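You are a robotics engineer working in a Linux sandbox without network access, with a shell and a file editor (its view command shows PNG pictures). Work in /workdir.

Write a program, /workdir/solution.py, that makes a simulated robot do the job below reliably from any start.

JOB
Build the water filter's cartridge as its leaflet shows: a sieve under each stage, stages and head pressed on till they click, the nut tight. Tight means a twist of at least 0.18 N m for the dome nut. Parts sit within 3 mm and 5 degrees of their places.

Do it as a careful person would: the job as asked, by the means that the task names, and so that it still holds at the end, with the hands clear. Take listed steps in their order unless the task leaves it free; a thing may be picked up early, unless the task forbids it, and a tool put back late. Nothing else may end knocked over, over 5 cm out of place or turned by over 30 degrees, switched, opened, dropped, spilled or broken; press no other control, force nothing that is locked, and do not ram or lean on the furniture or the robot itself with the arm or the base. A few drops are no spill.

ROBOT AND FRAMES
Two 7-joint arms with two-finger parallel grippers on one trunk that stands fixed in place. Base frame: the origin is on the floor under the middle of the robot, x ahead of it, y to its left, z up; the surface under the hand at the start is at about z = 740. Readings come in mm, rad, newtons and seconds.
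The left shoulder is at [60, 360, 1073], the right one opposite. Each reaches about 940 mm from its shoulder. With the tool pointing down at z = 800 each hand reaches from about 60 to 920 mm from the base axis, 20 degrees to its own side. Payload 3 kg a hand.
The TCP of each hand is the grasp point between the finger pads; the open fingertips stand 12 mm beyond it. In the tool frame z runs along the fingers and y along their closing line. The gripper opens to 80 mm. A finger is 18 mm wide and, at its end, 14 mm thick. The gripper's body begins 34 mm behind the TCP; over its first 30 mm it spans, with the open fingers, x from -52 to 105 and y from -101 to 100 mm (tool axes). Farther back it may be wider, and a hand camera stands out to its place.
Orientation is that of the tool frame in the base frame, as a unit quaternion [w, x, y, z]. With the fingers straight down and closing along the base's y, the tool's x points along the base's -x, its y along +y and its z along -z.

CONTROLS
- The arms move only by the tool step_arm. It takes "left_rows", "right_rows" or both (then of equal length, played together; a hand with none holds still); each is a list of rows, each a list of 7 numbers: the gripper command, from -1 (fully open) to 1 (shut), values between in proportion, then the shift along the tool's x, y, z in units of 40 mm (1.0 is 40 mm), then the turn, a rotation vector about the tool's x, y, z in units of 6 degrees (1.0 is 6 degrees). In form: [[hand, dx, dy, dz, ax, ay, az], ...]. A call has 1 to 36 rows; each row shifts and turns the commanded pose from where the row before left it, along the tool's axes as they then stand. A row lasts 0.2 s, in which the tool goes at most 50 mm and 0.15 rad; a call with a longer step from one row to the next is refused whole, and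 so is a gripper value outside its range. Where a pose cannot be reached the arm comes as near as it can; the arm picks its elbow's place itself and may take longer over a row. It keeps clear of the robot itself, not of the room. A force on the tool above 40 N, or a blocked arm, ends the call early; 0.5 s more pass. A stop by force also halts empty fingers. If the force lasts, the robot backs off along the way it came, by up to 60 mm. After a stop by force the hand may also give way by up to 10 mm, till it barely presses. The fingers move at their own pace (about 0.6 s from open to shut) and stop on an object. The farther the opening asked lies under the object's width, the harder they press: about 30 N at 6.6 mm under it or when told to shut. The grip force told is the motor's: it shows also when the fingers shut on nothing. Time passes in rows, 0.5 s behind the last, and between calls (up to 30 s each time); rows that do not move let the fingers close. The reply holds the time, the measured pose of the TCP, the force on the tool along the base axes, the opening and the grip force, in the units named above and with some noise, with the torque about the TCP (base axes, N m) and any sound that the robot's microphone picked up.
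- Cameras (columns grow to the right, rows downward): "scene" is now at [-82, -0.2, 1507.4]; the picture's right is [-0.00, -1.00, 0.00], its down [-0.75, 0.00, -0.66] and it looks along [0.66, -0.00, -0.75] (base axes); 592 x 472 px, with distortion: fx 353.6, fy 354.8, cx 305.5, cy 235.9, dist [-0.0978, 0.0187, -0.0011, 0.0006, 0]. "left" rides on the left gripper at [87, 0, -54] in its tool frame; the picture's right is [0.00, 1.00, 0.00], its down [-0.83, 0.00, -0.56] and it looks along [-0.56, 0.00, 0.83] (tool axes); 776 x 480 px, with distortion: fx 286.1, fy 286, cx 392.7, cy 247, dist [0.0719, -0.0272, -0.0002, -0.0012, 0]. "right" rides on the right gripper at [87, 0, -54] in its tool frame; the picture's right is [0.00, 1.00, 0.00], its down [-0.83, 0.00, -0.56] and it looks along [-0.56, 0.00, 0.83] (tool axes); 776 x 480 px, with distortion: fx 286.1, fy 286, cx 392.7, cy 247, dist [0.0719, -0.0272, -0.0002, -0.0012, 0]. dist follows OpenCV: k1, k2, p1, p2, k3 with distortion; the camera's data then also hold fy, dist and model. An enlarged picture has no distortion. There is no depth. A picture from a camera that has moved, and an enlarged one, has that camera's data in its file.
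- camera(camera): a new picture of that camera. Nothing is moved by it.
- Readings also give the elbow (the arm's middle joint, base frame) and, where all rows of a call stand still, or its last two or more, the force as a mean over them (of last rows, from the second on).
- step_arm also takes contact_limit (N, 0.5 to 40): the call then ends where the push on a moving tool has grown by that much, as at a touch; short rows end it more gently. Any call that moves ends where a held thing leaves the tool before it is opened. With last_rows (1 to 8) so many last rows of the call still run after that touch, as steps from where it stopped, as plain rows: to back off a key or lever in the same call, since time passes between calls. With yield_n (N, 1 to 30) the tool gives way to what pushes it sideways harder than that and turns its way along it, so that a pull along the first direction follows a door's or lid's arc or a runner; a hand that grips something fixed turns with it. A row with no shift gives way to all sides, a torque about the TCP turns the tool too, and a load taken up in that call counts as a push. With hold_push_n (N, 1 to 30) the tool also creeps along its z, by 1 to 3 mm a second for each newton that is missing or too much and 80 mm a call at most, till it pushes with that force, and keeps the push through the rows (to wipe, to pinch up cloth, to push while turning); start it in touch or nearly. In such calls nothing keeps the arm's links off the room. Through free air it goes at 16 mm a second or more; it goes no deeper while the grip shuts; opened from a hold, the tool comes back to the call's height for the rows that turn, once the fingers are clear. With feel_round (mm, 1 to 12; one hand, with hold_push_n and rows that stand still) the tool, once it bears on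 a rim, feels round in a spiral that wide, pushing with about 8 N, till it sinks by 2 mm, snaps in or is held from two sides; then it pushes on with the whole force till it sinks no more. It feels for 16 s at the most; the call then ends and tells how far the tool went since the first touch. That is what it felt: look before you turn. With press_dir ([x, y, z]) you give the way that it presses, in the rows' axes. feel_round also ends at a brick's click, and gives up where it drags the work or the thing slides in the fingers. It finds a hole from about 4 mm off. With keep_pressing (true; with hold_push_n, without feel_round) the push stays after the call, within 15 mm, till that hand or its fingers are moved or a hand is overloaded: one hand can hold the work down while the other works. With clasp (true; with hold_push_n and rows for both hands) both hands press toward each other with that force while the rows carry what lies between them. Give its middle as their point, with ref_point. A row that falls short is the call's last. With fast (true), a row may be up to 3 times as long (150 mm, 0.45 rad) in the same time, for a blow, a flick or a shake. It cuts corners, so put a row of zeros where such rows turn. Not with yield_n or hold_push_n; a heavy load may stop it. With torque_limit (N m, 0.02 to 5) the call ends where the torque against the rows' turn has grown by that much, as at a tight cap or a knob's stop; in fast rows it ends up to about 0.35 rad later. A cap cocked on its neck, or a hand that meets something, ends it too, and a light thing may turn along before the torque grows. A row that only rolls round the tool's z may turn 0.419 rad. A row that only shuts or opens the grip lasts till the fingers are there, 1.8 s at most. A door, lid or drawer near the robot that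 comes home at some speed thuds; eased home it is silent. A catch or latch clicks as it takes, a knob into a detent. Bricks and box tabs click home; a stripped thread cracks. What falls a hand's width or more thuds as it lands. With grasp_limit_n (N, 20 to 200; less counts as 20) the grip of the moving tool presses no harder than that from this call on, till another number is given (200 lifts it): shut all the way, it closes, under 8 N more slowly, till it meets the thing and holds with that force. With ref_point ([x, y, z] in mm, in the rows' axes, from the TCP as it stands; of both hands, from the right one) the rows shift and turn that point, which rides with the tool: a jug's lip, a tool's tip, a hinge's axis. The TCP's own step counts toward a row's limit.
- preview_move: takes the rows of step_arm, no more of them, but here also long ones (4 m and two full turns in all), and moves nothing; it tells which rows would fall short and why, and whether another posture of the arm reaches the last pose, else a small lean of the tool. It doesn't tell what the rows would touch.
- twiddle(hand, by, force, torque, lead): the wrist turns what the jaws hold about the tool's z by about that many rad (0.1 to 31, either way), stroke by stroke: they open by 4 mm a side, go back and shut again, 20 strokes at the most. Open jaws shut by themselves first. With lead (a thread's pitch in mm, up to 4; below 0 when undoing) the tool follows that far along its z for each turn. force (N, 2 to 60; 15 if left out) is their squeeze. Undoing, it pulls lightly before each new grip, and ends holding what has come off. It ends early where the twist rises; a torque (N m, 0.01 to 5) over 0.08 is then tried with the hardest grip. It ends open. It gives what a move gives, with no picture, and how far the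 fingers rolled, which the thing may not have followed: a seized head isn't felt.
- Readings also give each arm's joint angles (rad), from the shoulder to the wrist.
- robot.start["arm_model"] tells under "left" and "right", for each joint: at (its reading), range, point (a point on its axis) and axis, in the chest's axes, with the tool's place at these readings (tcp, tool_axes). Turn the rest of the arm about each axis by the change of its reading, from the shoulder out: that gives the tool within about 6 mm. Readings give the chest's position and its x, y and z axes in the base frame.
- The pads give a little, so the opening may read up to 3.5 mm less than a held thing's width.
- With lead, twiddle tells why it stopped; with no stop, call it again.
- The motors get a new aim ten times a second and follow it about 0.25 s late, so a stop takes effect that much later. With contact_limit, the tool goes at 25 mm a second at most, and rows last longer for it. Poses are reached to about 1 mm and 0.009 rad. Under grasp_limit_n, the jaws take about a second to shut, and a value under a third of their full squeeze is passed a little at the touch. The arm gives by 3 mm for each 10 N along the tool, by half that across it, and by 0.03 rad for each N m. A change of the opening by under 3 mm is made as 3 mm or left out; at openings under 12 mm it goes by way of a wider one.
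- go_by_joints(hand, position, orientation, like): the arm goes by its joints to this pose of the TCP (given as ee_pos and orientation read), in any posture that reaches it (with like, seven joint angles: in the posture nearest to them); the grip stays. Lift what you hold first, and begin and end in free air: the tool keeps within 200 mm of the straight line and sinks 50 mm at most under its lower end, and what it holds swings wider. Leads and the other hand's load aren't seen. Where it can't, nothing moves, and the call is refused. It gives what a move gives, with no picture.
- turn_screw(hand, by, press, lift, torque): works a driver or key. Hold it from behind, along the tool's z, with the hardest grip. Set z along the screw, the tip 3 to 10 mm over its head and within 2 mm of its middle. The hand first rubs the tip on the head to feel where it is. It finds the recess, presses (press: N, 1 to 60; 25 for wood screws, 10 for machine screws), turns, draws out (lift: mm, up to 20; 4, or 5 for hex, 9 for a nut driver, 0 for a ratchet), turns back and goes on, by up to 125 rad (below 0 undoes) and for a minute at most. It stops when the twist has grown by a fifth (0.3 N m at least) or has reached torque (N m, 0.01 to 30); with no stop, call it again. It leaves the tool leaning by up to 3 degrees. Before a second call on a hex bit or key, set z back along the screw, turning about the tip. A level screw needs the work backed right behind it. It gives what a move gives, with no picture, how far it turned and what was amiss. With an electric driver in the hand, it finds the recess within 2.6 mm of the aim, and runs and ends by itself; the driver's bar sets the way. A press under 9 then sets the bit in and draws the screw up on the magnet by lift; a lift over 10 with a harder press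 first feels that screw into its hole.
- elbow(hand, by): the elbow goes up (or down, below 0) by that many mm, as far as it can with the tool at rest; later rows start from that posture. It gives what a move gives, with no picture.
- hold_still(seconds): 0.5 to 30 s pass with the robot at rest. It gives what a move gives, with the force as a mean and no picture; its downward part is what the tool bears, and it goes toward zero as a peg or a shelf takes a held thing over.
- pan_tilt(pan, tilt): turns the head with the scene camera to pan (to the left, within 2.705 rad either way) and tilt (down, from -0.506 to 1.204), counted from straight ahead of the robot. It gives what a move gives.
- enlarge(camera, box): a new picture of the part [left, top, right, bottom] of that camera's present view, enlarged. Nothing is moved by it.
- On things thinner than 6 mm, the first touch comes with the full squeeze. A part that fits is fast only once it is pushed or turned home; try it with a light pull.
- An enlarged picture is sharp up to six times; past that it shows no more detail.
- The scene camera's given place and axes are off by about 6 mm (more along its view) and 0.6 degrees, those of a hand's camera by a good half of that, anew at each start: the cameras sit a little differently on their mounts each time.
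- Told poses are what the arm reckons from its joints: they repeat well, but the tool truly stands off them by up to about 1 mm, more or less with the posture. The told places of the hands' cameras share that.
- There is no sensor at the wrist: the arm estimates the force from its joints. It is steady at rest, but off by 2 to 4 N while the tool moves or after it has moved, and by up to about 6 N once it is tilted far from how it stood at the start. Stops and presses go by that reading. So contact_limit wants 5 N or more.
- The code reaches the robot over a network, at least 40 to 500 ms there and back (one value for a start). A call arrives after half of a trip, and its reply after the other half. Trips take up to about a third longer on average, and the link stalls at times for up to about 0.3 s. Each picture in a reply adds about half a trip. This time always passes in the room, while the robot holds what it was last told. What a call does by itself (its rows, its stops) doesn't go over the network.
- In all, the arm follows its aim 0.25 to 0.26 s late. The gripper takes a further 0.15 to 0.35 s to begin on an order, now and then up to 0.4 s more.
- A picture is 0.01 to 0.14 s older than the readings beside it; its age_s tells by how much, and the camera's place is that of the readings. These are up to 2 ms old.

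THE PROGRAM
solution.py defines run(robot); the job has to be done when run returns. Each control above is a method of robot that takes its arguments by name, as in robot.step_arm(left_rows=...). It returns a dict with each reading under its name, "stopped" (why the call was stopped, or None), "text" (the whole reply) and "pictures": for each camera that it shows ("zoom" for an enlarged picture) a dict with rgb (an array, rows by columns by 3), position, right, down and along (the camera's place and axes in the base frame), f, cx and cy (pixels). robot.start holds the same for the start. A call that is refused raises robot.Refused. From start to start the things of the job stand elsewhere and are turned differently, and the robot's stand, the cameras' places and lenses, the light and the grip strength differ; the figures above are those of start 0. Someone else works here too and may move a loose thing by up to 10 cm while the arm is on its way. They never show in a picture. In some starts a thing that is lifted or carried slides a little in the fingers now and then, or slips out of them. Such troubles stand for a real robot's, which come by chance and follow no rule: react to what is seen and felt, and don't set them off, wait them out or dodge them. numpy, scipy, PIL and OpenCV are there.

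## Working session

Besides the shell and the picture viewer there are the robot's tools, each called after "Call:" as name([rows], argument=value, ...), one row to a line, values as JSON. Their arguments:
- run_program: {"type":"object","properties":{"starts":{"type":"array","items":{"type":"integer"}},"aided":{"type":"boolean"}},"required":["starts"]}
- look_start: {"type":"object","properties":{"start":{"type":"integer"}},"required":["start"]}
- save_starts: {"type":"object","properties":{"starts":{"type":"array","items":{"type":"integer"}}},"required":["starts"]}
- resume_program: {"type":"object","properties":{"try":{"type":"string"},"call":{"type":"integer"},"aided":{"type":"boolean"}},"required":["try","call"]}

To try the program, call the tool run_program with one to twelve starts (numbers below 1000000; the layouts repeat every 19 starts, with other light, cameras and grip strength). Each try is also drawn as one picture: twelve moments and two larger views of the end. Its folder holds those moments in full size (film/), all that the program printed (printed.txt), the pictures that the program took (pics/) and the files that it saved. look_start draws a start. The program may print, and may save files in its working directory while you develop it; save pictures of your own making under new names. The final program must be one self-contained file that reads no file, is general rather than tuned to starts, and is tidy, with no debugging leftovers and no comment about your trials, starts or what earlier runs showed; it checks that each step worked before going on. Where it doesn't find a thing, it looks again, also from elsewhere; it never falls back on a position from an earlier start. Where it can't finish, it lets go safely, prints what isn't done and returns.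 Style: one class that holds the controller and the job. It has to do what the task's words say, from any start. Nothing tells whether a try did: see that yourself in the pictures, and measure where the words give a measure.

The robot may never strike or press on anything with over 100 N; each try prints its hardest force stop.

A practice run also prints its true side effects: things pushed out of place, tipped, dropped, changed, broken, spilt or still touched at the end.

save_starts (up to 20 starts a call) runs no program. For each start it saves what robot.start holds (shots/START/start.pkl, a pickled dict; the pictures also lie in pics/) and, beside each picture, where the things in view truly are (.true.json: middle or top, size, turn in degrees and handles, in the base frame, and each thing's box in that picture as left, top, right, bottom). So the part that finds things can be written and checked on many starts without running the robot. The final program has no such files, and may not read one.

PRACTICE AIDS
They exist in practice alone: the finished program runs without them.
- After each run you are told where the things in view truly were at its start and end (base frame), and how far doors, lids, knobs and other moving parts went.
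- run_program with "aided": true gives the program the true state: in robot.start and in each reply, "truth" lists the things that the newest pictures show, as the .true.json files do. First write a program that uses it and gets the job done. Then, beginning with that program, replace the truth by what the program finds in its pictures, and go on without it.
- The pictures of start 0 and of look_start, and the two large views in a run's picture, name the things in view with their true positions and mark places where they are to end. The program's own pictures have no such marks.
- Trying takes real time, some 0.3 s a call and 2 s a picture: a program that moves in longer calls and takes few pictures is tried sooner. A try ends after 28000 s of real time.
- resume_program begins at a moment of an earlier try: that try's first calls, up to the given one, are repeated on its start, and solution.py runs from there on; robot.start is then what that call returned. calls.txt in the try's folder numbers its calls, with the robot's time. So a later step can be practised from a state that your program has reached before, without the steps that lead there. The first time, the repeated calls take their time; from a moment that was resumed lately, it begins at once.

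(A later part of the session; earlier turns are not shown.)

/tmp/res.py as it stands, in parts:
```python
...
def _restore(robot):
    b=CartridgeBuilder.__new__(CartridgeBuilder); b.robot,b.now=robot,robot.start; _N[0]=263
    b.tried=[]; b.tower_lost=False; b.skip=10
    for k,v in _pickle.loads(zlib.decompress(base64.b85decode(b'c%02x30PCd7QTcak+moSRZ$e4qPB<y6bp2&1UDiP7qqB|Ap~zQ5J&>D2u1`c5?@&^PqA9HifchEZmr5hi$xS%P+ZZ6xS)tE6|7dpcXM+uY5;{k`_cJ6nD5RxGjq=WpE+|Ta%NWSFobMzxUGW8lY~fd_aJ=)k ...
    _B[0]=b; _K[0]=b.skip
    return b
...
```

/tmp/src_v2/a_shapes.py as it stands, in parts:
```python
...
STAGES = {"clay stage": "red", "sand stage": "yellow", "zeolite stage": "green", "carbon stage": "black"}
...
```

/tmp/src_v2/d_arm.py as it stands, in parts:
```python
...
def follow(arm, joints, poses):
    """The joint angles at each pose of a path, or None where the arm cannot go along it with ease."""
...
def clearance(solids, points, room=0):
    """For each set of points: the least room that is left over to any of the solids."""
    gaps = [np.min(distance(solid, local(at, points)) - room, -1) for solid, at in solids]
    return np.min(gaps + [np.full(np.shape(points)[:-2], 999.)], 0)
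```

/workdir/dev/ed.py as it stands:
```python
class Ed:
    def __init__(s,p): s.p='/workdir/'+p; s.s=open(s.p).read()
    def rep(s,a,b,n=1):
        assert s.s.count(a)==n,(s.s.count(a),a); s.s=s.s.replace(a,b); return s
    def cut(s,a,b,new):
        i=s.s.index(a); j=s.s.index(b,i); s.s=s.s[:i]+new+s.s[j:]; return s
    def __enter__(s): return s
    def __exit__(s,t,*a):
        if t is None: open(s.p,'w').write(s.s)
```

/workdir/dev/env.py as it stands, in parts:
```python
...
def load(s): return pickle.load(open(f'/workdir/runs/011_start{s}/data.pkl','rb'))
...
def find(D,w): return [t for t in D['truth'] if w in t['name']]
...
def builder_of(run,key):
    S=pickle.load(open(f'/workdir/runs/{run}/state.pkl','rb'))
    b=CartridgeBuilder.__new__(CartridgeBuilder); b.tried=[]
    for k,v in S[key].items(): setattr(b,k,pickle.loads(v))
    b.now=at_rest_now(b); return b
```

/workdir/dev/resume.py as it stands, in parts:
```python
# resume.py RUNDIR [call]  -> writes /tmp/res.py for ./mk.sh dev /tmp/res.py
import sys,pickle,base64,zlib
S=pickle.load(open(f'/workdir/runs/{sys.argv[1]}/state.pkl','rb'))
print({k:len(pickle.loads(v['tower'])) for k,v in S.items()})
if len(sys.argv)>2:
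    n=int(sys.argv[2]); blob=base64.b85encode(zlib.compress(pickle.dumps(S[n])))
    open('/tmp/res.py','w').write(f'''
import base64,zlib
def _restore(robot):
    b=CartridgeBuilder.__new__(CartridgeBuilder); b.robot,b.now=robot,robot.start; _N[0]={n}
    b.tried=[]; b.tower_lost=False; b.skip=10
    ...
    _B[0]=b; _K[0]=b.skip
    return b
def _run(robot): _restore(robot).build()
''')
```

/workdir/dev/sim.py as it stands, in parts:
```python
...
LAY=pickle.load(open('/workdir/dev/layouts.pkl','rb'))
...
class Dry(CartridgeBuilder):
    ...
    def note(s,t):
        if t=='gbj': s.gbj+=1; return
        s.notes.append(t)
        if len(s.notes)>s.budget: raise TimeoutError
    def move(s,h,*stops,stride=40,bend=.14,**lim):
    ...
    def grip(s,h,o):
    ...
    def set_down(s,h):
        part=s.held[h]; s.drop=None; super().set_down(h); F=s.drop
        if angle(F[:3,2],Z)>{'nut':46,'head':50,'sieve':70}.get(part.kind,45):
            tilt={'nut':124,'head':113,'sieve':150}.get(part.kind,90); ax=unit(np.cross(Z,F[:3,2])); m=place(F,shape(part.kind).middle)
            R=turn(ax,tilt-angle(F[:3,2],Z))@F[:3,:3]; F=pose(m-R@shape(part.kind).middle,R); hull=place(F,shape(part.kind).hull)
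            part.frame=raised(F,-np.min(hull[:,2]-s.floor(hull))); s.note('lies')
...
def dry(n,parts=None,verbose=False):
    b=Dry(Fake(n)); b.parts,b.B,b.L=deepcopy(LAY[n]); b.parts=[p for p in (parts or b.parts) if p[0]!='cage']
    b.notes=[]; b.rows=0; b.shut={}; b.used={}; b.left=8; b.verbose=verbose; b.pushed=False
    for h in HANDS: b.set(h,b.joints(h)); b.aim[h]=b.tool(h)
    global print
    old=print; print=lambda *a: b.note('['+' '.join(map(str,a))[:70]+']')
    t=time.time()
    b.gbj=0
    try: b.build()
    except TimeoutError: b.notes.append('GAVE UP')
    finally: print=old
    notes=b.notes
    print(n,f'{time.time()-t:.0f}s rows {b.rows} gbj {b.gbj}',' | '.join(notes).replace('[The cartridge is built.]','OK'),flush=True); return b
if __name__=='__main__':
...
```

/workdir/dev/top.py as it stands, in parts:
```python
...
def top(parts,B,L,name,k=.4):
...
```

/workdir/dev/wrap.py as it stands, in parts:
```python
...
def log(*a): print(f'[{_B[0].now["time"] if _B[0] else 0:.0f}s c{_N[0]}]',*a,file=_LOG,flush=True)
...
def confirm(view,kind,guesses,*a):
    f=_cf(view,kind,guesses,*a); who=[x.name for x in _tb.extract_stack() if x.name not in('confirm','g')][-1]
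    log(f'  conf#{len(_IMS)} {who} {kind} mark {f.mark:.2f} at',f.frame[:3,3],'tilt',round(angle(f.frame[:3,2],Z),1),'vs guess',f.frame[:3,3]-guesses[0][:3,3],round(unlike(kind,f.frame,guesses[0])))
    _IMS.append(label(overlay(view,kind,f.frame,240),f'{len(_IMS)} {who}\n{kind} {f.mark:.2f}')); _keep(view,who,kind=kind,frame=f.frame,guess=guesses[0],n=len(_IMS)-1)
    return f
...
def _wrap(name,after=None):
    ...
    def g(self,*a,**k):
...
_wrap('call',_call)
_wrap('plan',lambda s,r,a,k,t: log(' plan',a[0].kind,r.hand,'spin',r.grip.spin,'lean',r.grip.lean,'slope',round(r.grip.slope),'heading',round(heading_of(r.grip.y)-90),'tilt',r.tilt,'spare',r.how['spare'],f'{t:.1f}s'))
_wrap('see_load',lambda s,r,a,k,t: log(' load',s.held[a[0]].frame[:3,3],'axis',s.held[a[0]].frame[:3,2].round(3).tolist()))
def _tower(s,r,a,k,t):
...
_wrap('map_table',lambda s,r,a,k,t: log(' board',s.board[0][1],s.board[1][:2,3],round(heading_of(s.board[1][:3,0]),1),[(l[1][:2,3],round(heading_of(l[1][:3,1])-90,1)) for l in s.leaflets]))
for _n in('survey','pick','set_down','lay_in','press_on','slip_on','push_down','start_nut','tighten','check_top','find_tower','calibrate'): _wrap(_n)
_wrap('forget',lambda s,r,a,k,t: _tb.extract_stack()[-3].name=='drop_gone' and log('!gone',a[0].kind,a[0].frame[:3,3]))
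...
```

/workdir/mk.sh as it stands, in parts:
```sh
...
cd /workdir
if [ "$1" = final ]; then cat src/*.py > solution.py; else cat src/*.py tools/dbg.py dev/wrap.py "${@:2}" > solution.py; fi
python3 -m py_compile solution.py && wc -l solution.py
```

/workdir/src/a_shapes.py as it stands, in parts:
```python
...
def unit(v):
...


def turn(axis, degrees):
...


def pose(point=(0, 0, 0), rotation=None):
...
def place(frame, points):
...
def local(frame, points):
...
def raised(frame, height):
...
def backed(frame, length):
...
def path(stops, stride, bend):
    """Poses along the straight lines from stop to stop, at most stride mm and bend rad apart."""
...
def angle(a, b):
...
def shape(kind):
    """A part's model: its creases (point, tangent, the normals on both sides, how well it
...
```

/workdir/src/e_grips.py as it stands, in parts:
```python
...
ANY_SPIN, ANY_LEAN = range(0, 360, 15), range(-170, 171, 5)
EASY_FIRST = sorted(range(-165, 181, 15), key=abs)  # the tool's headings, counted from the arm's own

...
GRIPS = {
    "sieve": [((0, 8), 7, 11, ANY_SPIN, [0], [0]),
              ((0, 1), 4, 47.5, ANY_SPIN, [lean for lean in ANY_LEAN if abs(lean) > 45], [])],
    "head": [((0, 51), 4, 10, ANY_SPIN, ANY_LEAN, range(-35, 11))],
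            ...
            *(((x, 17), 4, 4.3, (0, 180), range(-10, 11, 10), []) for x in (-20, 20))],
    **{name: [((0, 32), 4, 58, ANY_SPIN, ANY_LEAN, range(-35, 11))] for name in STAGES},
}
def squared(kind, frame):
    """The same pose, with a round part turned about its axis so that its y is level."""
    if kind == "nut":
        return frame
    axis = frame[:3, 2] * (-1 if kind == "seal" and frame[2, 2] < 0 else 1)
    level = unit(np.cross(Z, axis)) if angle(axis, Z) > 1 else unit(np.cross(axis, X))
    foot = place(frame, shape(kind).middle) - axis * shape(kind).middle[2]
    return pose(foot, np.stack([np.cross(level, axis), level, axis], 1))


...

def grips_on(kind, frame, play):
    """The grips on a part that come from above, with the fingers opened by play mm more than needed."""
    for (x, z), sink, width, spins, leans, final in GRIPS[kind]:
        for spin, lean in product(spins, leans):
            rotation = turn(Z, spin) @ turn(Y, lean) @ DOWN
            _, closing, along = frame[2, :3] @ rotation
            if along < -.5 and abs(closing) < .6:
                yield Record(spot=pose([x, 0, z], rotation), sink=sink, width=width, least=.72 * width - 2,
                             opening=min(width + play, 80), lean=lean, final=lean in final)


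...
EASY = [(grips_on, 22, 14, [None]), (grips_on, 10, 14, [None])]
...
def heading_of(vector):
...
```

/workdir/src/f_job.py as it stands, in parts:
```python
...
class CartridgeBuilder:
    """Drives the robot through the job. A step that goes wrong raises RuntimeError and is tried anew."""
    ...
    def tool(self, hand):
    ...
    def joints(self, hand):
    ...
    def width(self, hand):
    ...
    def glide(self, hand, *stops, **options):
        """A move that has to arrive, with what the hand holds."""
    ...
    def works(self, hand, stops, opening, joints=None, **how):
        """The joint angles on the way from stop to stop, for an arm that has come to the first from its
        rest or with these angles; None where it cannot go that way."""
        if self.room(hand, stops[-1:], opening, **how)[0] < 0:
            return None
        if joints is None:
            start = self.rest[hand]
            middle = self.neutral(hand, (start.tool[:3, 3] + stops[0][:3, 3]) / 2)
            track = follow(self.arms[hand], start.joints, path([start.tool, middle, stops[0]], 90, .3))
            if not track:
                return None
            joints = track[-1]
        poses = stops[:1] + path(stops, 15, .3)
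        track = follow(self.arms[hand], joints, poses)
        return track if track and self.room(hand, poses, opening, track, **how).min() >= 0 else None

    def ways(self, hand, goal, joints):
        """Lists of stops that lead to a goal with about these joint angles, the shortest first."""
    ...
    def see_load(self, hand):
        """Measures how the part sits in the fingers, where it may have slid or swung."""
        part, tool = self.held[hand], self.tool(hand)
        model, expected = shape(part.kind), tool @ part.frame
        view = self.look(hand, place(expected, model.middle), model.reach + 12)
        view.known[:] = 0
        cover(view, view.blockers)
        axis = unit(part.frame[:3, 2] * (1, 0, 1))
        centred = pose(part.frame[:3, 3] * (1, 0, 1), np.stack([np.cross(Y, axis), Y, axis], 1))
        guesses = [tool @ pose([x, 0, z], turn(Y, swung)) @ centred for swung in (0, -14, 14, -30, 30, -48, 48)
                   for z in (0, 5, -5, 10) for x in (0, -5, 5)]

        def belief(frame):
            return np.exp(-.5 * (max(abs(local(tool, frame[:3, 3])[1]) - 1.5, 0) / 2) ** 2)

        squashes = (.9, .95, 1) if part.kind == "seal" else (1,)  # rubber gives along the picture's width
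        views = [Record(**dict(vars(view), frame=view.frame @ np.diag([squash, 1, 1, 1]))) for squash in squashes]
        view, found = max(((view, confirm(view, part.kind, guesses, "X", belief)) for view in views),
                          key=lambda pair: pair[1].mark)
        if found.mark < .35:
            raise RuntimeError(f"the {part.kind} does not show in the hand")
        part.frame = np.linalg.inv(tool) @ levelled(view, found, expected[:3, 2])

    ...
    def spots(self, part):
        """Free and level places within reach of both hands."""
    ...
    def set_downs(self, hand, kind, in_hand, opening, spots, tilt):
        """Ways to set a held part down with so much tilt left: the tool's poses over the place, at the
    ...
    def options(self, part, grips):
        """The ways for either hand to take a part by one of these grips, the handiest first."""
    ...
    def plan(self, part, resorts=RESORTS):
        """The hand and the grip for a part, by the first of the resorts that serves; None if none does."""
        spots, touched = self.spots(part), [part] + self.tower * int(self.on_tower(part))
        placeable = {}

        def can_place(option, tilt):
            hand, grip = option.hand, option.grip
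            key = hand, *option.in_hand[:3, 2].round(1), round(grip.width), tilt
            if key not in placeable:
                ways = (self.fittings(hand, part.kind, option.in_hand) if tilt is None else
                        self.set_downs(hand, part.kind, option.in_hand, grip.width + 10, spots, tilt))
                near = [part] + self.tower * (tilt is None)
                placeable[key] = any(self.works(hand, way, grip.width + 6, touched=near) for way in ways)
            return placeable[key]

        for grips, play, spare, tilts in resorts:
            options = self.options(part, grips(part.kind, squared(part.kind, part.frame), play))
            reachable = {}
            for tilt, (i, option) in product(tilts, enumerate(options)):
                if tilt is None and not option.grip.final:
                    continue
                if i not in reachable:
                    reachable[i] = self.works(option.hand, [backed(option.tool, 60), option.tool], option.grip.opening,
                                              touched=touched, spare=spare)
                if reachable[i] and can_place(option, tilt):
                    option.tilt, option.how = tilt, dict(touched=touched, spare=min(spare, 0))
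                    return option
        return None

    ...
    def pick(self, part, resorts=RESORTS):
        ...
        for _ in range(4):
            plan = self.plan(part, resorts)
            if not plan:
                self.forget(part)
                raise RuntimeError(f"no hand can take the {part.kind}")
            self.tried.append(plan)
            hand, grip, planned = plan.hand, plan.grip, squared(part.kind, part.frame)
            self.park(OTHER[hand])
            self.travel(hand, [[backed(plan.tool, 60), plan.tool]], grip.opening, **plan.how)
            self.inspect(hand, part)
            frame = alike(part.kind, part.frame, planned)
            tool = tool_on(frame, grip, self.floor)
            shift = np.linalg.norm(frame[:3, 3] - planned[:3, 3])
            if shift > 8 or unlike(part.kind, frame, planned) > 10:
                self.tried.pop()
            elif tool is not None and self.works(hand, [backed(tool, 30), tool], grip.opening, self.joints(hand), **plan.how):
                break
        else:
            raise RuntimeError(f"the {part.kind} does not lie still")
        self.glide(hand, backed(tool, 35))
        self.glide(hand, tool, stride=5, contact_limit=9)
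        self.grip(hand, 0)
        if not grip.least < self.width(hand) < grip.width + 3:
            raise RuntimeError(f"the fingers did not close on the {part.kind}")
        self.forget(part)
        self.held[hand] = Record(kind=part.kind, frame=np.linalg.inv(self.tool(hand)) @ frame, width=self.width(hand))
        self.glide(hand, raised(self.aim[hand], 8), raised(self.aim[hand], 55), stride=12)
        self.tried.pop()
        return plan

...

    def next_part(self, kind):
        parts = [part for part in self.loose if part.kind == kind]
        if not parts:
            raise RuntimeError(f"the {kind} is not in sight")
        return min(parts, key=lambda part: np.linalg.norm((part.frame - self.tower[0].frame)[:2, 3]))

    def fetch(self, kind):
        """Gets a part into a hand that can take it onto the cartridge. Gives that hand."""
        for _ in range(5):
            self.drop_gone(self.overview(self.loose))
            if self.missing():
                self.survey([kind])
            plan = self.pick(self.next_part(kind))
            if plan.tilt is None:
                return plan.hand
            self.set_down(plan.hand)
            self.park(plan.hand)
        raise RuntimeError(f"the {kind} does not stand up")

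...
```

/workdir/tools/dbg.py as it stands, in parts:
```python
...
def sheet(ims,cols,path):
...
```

View /tmp/a.png

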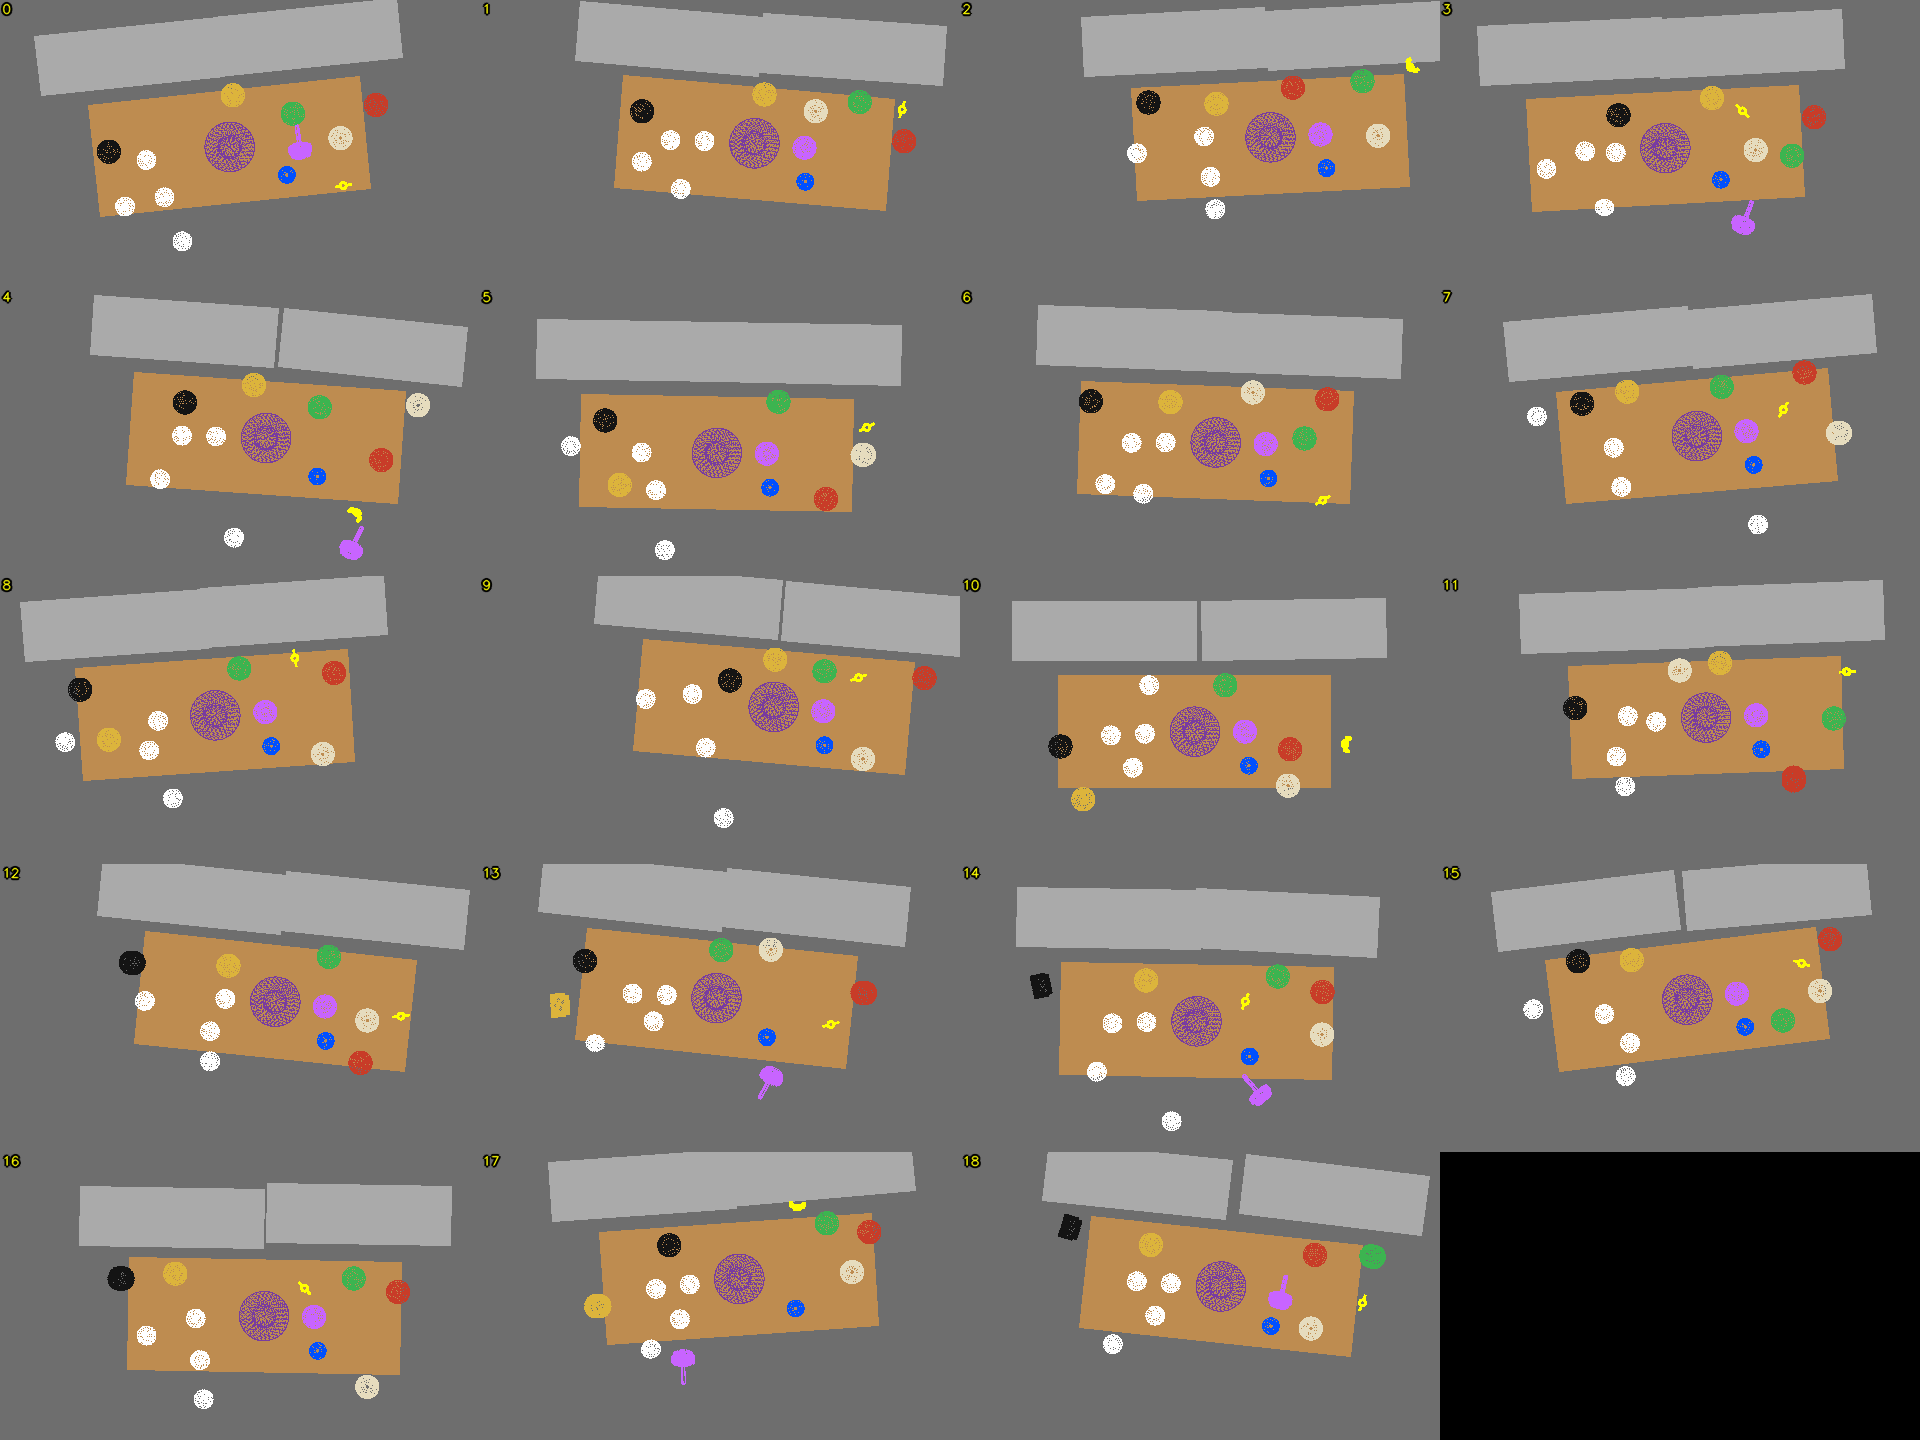

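```bash
cd /workdir && cat > dev/why.py <<'EOF'
__name__='x'
exec(open('/workdir/dev/sim.py').read())
import traceback,builtins
tv=CartridgeBuilder.travel
class Stop(Exception): pass
def travel(s,hand,choices,opening=None,**how):
    choices=list(choices)
    try: return tv(s,hand,choices,opening,**how)
    except RuntimeError:
        P=builtins.print
        P('FAIL in',[x.name for x in traceback.extract_stack()][-2],'held',s.held[hand] and s.held[hand].kind,'tool',s.tool(hand)[:3,3],'head',round(heading_of(s.tool(hand)[:3,1])-90),'z',s.tool(hand)[:3,2],'j',s.joints(hand),'tower',s.tower[-1].frame[:3,3])
        op=s.width(hand) if opening is None else opening; start=s.tool(hand); load=s.held[hand]
        ok=[(c,t) for c in choices if (t:=s.works(hand,c,op,**how))]; P(len(choices),len(ok))
        for stops,t in ok[:2]:
            P(' goal',stops[0][:3,3],round(heading_of(stops[0][:3,1])-90),stops[0][:3,2],t[0],t[-1],s.room(hand,[stops[-1]],op,t[-1:],**how)); r=[]
            for way in s.ways(hand,stops[0],t[0])[:30]:
                poses=[start]+path([start]+way,25,.2); tr=follow(s.arms[hand],s.joints(hand),poses)
                if not tr:
                    k=next(k for k in range(1,len(poses)+1) if not follow(s.arms[hand],s.joints(hand),poses[:k])); r.append(f'ik{k}/{len(poses)}')
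                elif not s.works(hand,stops,op,tr[-1],**how): r.append('end')
                else:
                    room=s.room(hand,poses,op,tr,load=load); r.append(f'{room.min():.0f}@{room.argmin()}/{len(poses)}({room[0]:.0f},{room[-1]:.0f})')
            P('  ',*r)
        raise Stop
Dry.travel=travel
def why(*a):
    try: dry(*a)
    except Stop: pass
for n in sys.argv[1:]: why(int(n))
EOF
OMP_NUM_THREADS=1 python3 dev/why.py 17 | cut -c1-400
cat > /tmp/t.py <<'EOF'
__name__='x'
exec(open('/workdir/dev/sim.py').read())
import builtins
mv=Dry.move
def move(s,h,*st,**k):
    j=s.joints(h); r=mv(s,h,*st,**k)
    if r: builtins.print(j,st[-1][:3,3],st[-1][:3,2],s.last.grip.lean,s.last.grip.width,s.last.tilt)
    return r
Dry.move=move
dry(11)
EOF
OMP_NUM_THREADS=1 python3 /tmp/t.py | cut -c1-300
```

```text
FAIL in pick held None tool [ 399.75  448.92 1099.52] head 0 z [ 0. -0. -1.] j [-0.12 -0.65 -0.12  2.6  -0.07  1.19 -0.19] tower [704. -47. 752.]
1 1
 goal [507.72 173.01 818.46] 32 [ 0.28  0.01 -0.96] [ 0.6   0.32 -0.27  2.54 -0.68  0.04  1.6 ] [ 0.65  0.54 -0.34  2.43 -0.7  -0.09  1.65] [1.]
   end ik26/26 ik31/31 end end end end end ik23/23 end end end end end end end ik23/23 end ik26/26 ik7/26 ik25/25 end end end end end end ik27/27 end end
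[ 0.13  0.45 -0.15  2.35 -1.93 -0.07  1.16] [ 510.88 -283.03  836.17] [ 0.31  0.   -0.95] 0 58 None
11 13s rows 2116 gbj 10 *dome:r w58 o80 lean-5 sl5 tilt0 0s | !short(glide) | [Setback: the right arm was stopped on its way.] | nut:r w4 o12 lean0 sl17 tilt0 sp- 0s | OK
```

```bash
cd /workdir && python3 - <<'EOF'
exec(open('/workdir/dev/ed.py').read())
with Ed('src/f_job.py') as e:
    e.rep('if self.room(hand, stops[-1:], opening, **how)[0] < 0:','if self.room(hand, stops[:2], opening, **how).min() < 0:')
    e.cut('    def next_part','    def fetch','''    def next_part(self, kind):
        """Of the loose parts of a kind that are easy to take, the one nearest to the cartridge."""
        parts = sorted((part for part in self.loose if part.kind == kind),
                       key=lambda part: np.linalg.norm((part.frame - self.tower[0].frame)[:2, 3]))
        if not parts:
            raise RuntimeError(f"the {kind} is not in sight")
        return next((part for part in parts if self.plan(part, EASY)), parts[0])

''')
    e.rep('''self.works(option.hand, [backed(option.tool, 60), option.tool], option.grip.opening,
                                              touched=touched, spare=spare)''','''self.works(option.hand, fetching(option.tool), option.grip.opening,
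                                              touched=touched, spare=spare)''')
    e.rep('self.travel(hand, [[backed(plan.tool, 60), plan.tool]], grip.opening, **plan.how)','self.travel(hand, [fetching(plan.tool)], grip.opening, **plan.how)')
    e.rep('self.works(hand, [backed(tool, 30), tool], grip.opening, self.joints(hand), **plan.how)','self.works(hand, fetching(tool), grip.opening, self.joints(hand), **plan.how)')
    e.rep('self.glide(hand, raised(self.aim[hand], 8), raised(self.aim[hand], 55), stride=12)','self.glide(hand, raised(self.aim[hand], 8), raised(self.aim[hand], 50), stride=12)')
with Ed('src/e_grips.py') as e:
    e.rep('def grips_on(','''def fetching(tool):
    """The stops on the way to a grip and up again."""
    return [backed(tool, 60), tool, raised(tool, 50)]


def grips_on(''')
EOF
cat > dev/shake.py <<'EOF'
__name__='x'
exec(open('/workdir/dev/sim.py').read())
def shaken(seed):
    n=seed%19; rng=np.random.default_rng(seed); parts,B,L=deepcopy(LAY[n]); moved=[]
    floor=lambda p:np.where((abs(local(B,p)[...,0])<140)&(abs(local(B,p)[...,1])<340),752.,740.)
    for i in rng.permutation(len(parts))[:5]:
        k,F=parts[i]
        if k=='cage': continue
        for _ in range(50):
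            m=place(F,shape(k).middle)+turn(Z,rng.uniform(0,360))@X*rng.uniform(30,100)
            tilt={'nut':124,'head':113,'sieve':154,'seal':0}.get(k,rng.choice([90,90,90,180])) if rng.random()<.4 else 0
            R=turn(Z,rng.uniform(0,360))@turn(X,tilt); G=pose(m-R@shape(k).middle,R); P=place(G,shape(k).hull)
            if np.ptp(floor(P))>0: continue
            G=raised(G,-np.min(P[:,2]-floor(P))); P=place(G,shape(k).hull)
            if clearance([q for j,q in enumerate(parts) if j!=i]+[(((0,-230,-5),(60,230,305)),l) for l in L],P[None])[0]>8 and P[:,0].min()>350:
                parts[i]=(k,G); moved.append(f'{k.split()[0]}{tilt}'); break
    return n,parts,moved
if sys.argv[0].endswith('shake.py'):
  for seed in map(int,sys.argv[1:]):
    n,parts,moved=shaken(seed); print(seed,*moved,end=': '); dry(n,parts)
EOF
export OMP_NUM_THREADS=1; timeout 570 python3 dev/shake.py $(seq 100 2 138) > /tmp/a.txt 2>&1 & timeout 570 python3 dev/shake.py $(seq 101 2 139) > /tmp/b.txt 2>&1; wait; cat /tmp/a.txt /tmp/b.txt | wc -l; cat /tmp/a.txt /tmp/b.txt | grep -E "Setback|GAVE|Error" | sed 's/rows [0-9]* gbj [0-9]*//' | cut -c1-420
```

```text
23
100 sieve0 dome0 carbon0 clay180 sieve0: 5 67s  [Setback: no hand can take the clay stage.] | [Setback: no hand can take the clay stage.] | [Setback: no hand can take the clay stage.] | [Setback: no hand can take the clay stage.] | [Setback: no hand can take the clay stage.] | [Setback: no hand can take the clay stage.] | [Setback: no hand can take the clay stage.] | [Setback: no hand can take the clay stage.] | slow
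116 dome0 sieve0 sand180 seal0: 2 72s  [Setback: no hand can take the sand stage.] | [Setback: no hand can take the sand stage.] | [Setback: no hand can take the sand stage.] | [Setback: no hand can take the sand stage.] | [Setback: no hand can take the sand stage.] | [Setback: no hand can take the sand stage.] | [Setback: no hand can take the sand stage.] | [Setback: no hand can take the sand stage.] | slow ('sand s
118 seal0 clay0 sand0 carbon0 zeolite90: 4 53s  *sand:r w58 o80 lean0 sl0 tilt0 0s | [Setback: no hand can take the zeolite stage.] | [Setback: no hand can take the zeolite stage.] | [Setback: no hand can take the zeolite stage.] | [Setback: no hand can take the zeolite stage.] | [Setback: no hand can take the zeolite stage.] | [Setback: no hand can take the zeolite stage.] | [Setback: no hand can take the zeolite st
101 sieve0 carbon180 sand90 sieve154: 6 119s  *sand:l w58 o80 lean70 sl25 tilt10 5s | *sieve:l w11 o33 lean0 sl0 tilt0 0s | *dome:r w58 o80 lean0 sl0 tilt0 0s | slow () 32 | sieve:l w48 o56 lean-110 sl44 tilt75 10s | lies | sieve:r w48 o56 lean120 sl30 tilt60 10s | [Setback: no hand can take the carbon stage.] | [Setback: no hand can take the carbon stage.] | [Setback: no hand can take the carbon stage.] | [Setback: 
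103 sieve0 sieve154 nut0 zeolite180 seal0: 8 72s  *nut:r w42 o50 lean-5 sl5 tilt0 0s | [Setback: no hand can take the zeolite stage.] | [Setback: no hand can take the zeolite stage.] | [Setback: no hand can take the zeolite stage.] | [Setback: no hand can take the zeolite stage.] | [Setback: no hand can take the zeolite stage.] | [Setback: no hand can take the zeolite stage.] | [Setback: no hand can take the zeolite 
111 nut0 sieve0 dome0 zeolite180 sieve0: 16 72s  *nut:r w4 o26 lean10 sl10 tilt0 0s | [Setback: no hand can take the zeolite stage.] | [Setback: no hand can take the zeolite stage.] | [Setback: no hand can take the zeolite stage.] | [Setback: no hand can take the zeolite stage.] | [Setback: no hand can take the zeolite stage.] | [Setback: no hand can take the zeolite stage.] | [Setback: no hand can take the zeolite s
```

```bash
cd /workdir && python3 - <<'EOF'
exec(open('/workdir/dev/ed.py').read())
with Ed('src/e_grips.py') as e:
    e.rep('''    **{name: [((0, 32), 4, 58, ANY_SPIN, ANY_LEAN, range(-35, 11))] for name in STAGES},''','''    **{name: [((0, 32), 4, 58, ANY_SPIN, ANY_LEAN, range(-35, 11)), ((0, 17), 4, 58, ANY_SPIN, FROM_BELOW, [])]
       for name in STAGES},''')
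    e.rep('''    "sieve": [((0, 8), 7, 11, ANY_SPIN, [0], [0]),
              ((0, 1), 4, 47.5, ANY_SPIN, [lean for lean in ANY_LEAN if abs(lean) > 45], [])],''','''    "sieve": [((0, 8), 7, 11, ANY_SPIN, [0], [0]), ((0, 1), 4, 47.5, ANY_SPIN, FROM_BELOW, [])],''')
    e.rep('EASY_FIRST =','FROM_BELOW = [lean for lean in ANY_LEAN if abs(lean) > 60]\nEASY_FIRST =')
with Ed('dev/sim.py') as e:
    e.rep("if len(s.notes)>s.budget: raise","if len(s.notes)>s.budget or ('no hand' in t and s.notes.count(t)>1): raise")
    e.rep("'sieve':70","'sieve':78")
    e.rep("print(n,f'{time","global LAST; LAST=b\n    print(n,f'{time")
with Ed('dev/shake.py') as e:
    e.rep("dry(n,parts)","b=dry(n,parts)\n    if b.notes[-1]=='GAVE UP': pickle.dump(([(p.kind,p.frame) for p in b.tower+b.loose]+b.parts,b.B,b.L),open(f'/tmp/fail{seed}.pkl','wb'))")
EOF
export OMP_NUM_THREADS=1; rm -f /tmp/fail*; timeout 575 python3 dev/shake.py 100 116 118 $(seq 124 2 178) > /tmp/a.txt 2>&1 & timeout 575 python3 dev/shake.py 101 103 111 $(seq 123 2 179) > /tmp/b.txt 2>&1; wait; cat /tmp/a.txt /tmp/b.txt | wc -l; cat /tmp/a.txt /tmp/b.txt | grep -E "Setback|GAVE|Error" | sed 's/rows [0-9]* gbj [0-9]*//' | cut -c1-420; ls /tmp/fail*
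```

```text
28
100 sieve0 dome0 carbon0 clay180 sieve0: 5 42s  [Setback: no hand can take the clay stage.] | [Setback: no hand can take the clay stage.] | GAVE UP
116 dome0 sieve0 sand180 seal0: 2 44s  [Setback: no hand can take the sand stage.] | [Setback: no hand can take the sand stage.] | GAVE UP
126 carbon180 sand0 sieve0 nut0: 12 46s  *nut:r w4 o26 lean0 sl0 tilt0 0s | [Setback: no hand can take the carbon stage.] | [Setback: no hand can take the carbon stage.] | GAVE UP
132 sieve0 sieve0 sieve0 clay180 dome0: 18 53s  *carbon:l w58 o80 lean75 sl22 tilt20 3s | *nut:r w4 o26 lean0 sl0 tilt0 0s | [Setback: no hand can take the clay stage.] | [Setback: no hand can take the clay stage.] | GAVE UP
101 sieve0 carbon180 sand90 sieve154: 6 86s  *sand:l w58 o80 lean70 sl25 tilt10 7s | *sieve:l w11 o33 lean0 sl0 tilt0 0s | *dome:r w58 o80 lean0 sl0 tilt0 0s | slow () 40 | sieve:l w48 o56 lean-110 sl44 tilt75 11s | [Setback: no hand can take the carbon stage.] | [Setback: no hand can take the carbon stage.] | GAVE UP
103 sieve0 sieve154 nut0 zeolite180 seal0: 8 46s  *nut:r w42 o50 lean-5 sl5 tilt0 0s | [Setback: no hand can take the zeolite stage.] | [Setback: no hand can take the zeolite stage.] | GAVE UP
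111 nut0 sieve0 dome0 zeolite180 sieve0: 16 44s  *nut:r w4 o26 lean10 sl10 tilt0 0s | [Setback: no hand can take the zeolite stage.] | [Setback: no hand can take the zeolite stage.] | GAVE UP
123 sand180 sieve0 sieve0 nut124: 9 48s  *sieve:l w11 o33 lean0 sl0 tilt0 0s | [Setback: no hand can take the sand stage.] | [Setback: no hand can take the sand stage.] | GAVE UP
127 seal0 sieve0 sieve0 zeolite180 sand0: 13 53s  *head:r w10 o32 lean-60 sl53 tilt10 3s | [Setback: no hand can take the zeolite stage.] | [Setback: no hand can take the zeolite stage.] | GAVE UP
133 sand0 sieve154 seal0 nut0 sieve0: 0 45s  sieve:l w48 o56 lean130 sl24 tilt75 9s | head:r w10 o32 lean85 sl28 tilt20 3s | [Setback: no hand can take the seal.] | [Setback: no hand can take the seal.] | GAVE UP
/tmp/fail100.pkl
/tmp/fail101.pkl
/tmp/fail103.pkl
/tmp/fail111.pkl
/tmp/fail116.pkl
/tmp/fail123.pkl
/tmp/fail126.pkl
/tmp/fail127.pkl
/tmp/fail132.pkl
/tmp/fail133.pkl
```

```bash
cd /workdir && cat > /tmp/t.py <<'EOF'
exec(open('/workdir/dev/env.py').read())
F=pose([500,-200,797.5],turn(X,180)); k='clay stage'; print(squared(k,F))
b=builder_of('020_start20',314); part=Record(kind=k,frame=F); b.loose=[part]
G=list(grips_on(k,squared(k,F),8)); print(len(G),sorted({g.lean for g in G}))
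O=b.options(part,G); print(len(O))
for o in O[::60]:
    if o.hand=='right': print(o.grip.lean,o.grip.spot[2,3],b.room('right',fetching(o.tool),66,touched=[part]),bool(b.works('right',fetching(o.tool),66,touched=[part])),[len(list(b.set_downs('right',k,o.in_hand,68,b.spots(part),t))) for t in(60,75,90,105,120)])
EOF
OMP_NUM_THREADS=1 python3 /tmp/t.py
```

```text
[[  -0.     0.     0.   500. ]
 [   0.     0.    -0.  -200. ]
 [  -0.    -0.    -1.   797.5]
 [   0.     0.     0.     1. ]]
960 [-170, -165, -160, -155, -150, -145, -140, -135, -130, -125, 125, 130, 135, 140, 145, 150, 155, 160, 165, 170]
1920Traceback (most recent call last):
  File "/tmp/t.py", line 7, in <module>
    if o.hand=='right': print(o.grip.lean,o.grip.spot[2,3],b.room('right',fetching(o.tool),66,touched=[part]),bool(b.works('right',fetching(o.tool),66,touched=[part])),[len(list(b.set_downs('right',k,o.in_hand,68,b.spots(part),t))) for t in(60,75,90,105,120)])
                                                                                                                                                                                                                     ~~~~~~~^^^^^^
  File "<string>", line 1245, in spots
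AttributeError: 'CartridgeBuilder' object has no attribute 'stands'
```

```bash
cd /workdir && python3 - <<'EOF'
exec(open('/workdir/dev/ed.py').read())
with Ed('src/e_grips.py') as e:
    e.rep('level = unit(np.cross(Z, axis)) if angle(axis, Z) > 1 else unit(np.cross(axis, X))','level = unit(np.cross(Z, axis) if 1 < angle(axis, Z) < 179 else np.cross(axis, X))')
EOF
cat > dev/fails.py <<'EOF'
__name__='x'
exec(open('/workdir/dev/top.py').read())
sheet([top(*pickle.load(open(f,'rb')),f) for f in sorted(glob.glob('/tmp/fail*.pkl'))],4,'/tmp/a.png')
EOF
export OMP_NUM_THREADS=1; rm -f /tmp/fail1[012]*  /tmp/fail132*; timeout 575 python3 dev/shake.py 100 116 126 $(seq 146 2 198) > /tmp/a.txt 2>&1 & timeout 575 python3 dev/shake.py 101 103 $(seq 145 2 199) > /tmp/b.txt 2>&1; wait; cat /tmp/a.txt /tmp/b.txt | wc -l; cat /tmp/a.txt /tmp/b.txt | grep -E "Setback|GAVE|Error" | sed 's/rows [0-9]* gbj [0-9]*//' | cut -c1-420; python3 dev/fails.py
```

```text
13
149 head113 dome0 sieve0 sieve154: 16 340s  sieve:l w48 o56 lean-115 sl39 tilt75 12s | head:r w10 o32 lean-80 sl36 tilt30 1s | slow ('head',) 50 | nut:r w42 o64 lean25 sl25 tilt0 0s | [Setback: there is no clear way for the right arm.] | [Setback: there is no clear way for the right arm.] | slow ('nut',) 256 | OK
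```

View /tmp/a.png

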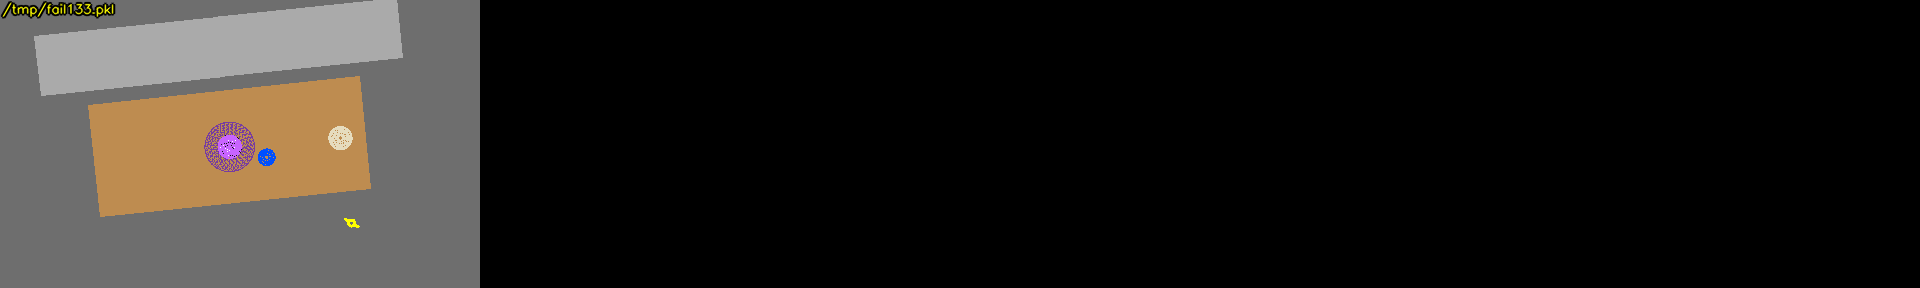

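```bash
cd /workdir && python3 - <<'EOF'
exec(open('/workdir/dev/ed.py').read())
with Ed('dev/resume.py') as e:
    e.rep("b.skip=10","b.skip=10; b.stands=[]")
    e.rep("    _B[0]=b; _K[0]=b.skip","    b.skip=len(b.tower)+1; _B[0]=b; _K[0]=b.skip")
with Ed('dev/wrap.py') as e:
    e.cut("_wrap('plan',","_wrap('see_load'","""_wrap('plan',lambda s,r,a,k,t: _tb.extract_stack()[-3].name=='pick' and log(' plan',a[0].kind,r and (r.hand,'w',r.grip.width,'open',r.grip.opening,'lean',r.grip.lean,'slope',round(angle(r.tool[:3,2],-Z)),'heading',round(heading_of(r.tool[:3,1])-90),'tilt',r.tilt,'spare',r.how['spare']),f'{t:.1f}s'))
""")
    e.rep("if x.name not in('confirm','g')]","if x.name not in('confirm','g','<genexpr>')]")
    e.rep("'find_tower',","'find_tower','lay_out',")
with Ed('src/f_job.py') as e:
    e.rep('squashes = (.9, .95, 1) if','squashes = (.89, .93, 1) if')
    e.rep('''        view, found = max(((view, confirm(view, part.kind, guesses, "X", belief)) for view in views),
                          key=lambda pair: pair[1].mark)
''','''        finds = [(view, confirm(view, part.kind, guesses, "X", belief)) for view in views]
        view, found = max(finds, key=lambda find: find[1].mark - .01 * abs((find[1].frame - expected)[2, 3]))
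''')
EOF
python3 dev/resume.py 020_start20 314 && ./mk.sh dev /tmp/res.py && sed -n 314,315p runs/020_start20/calls.txt
```

```text
{296: 11, 314: 12, 415: 12}
1785 solution.py
314 613.2 s enlarge
315 615.9 s step_arm
```

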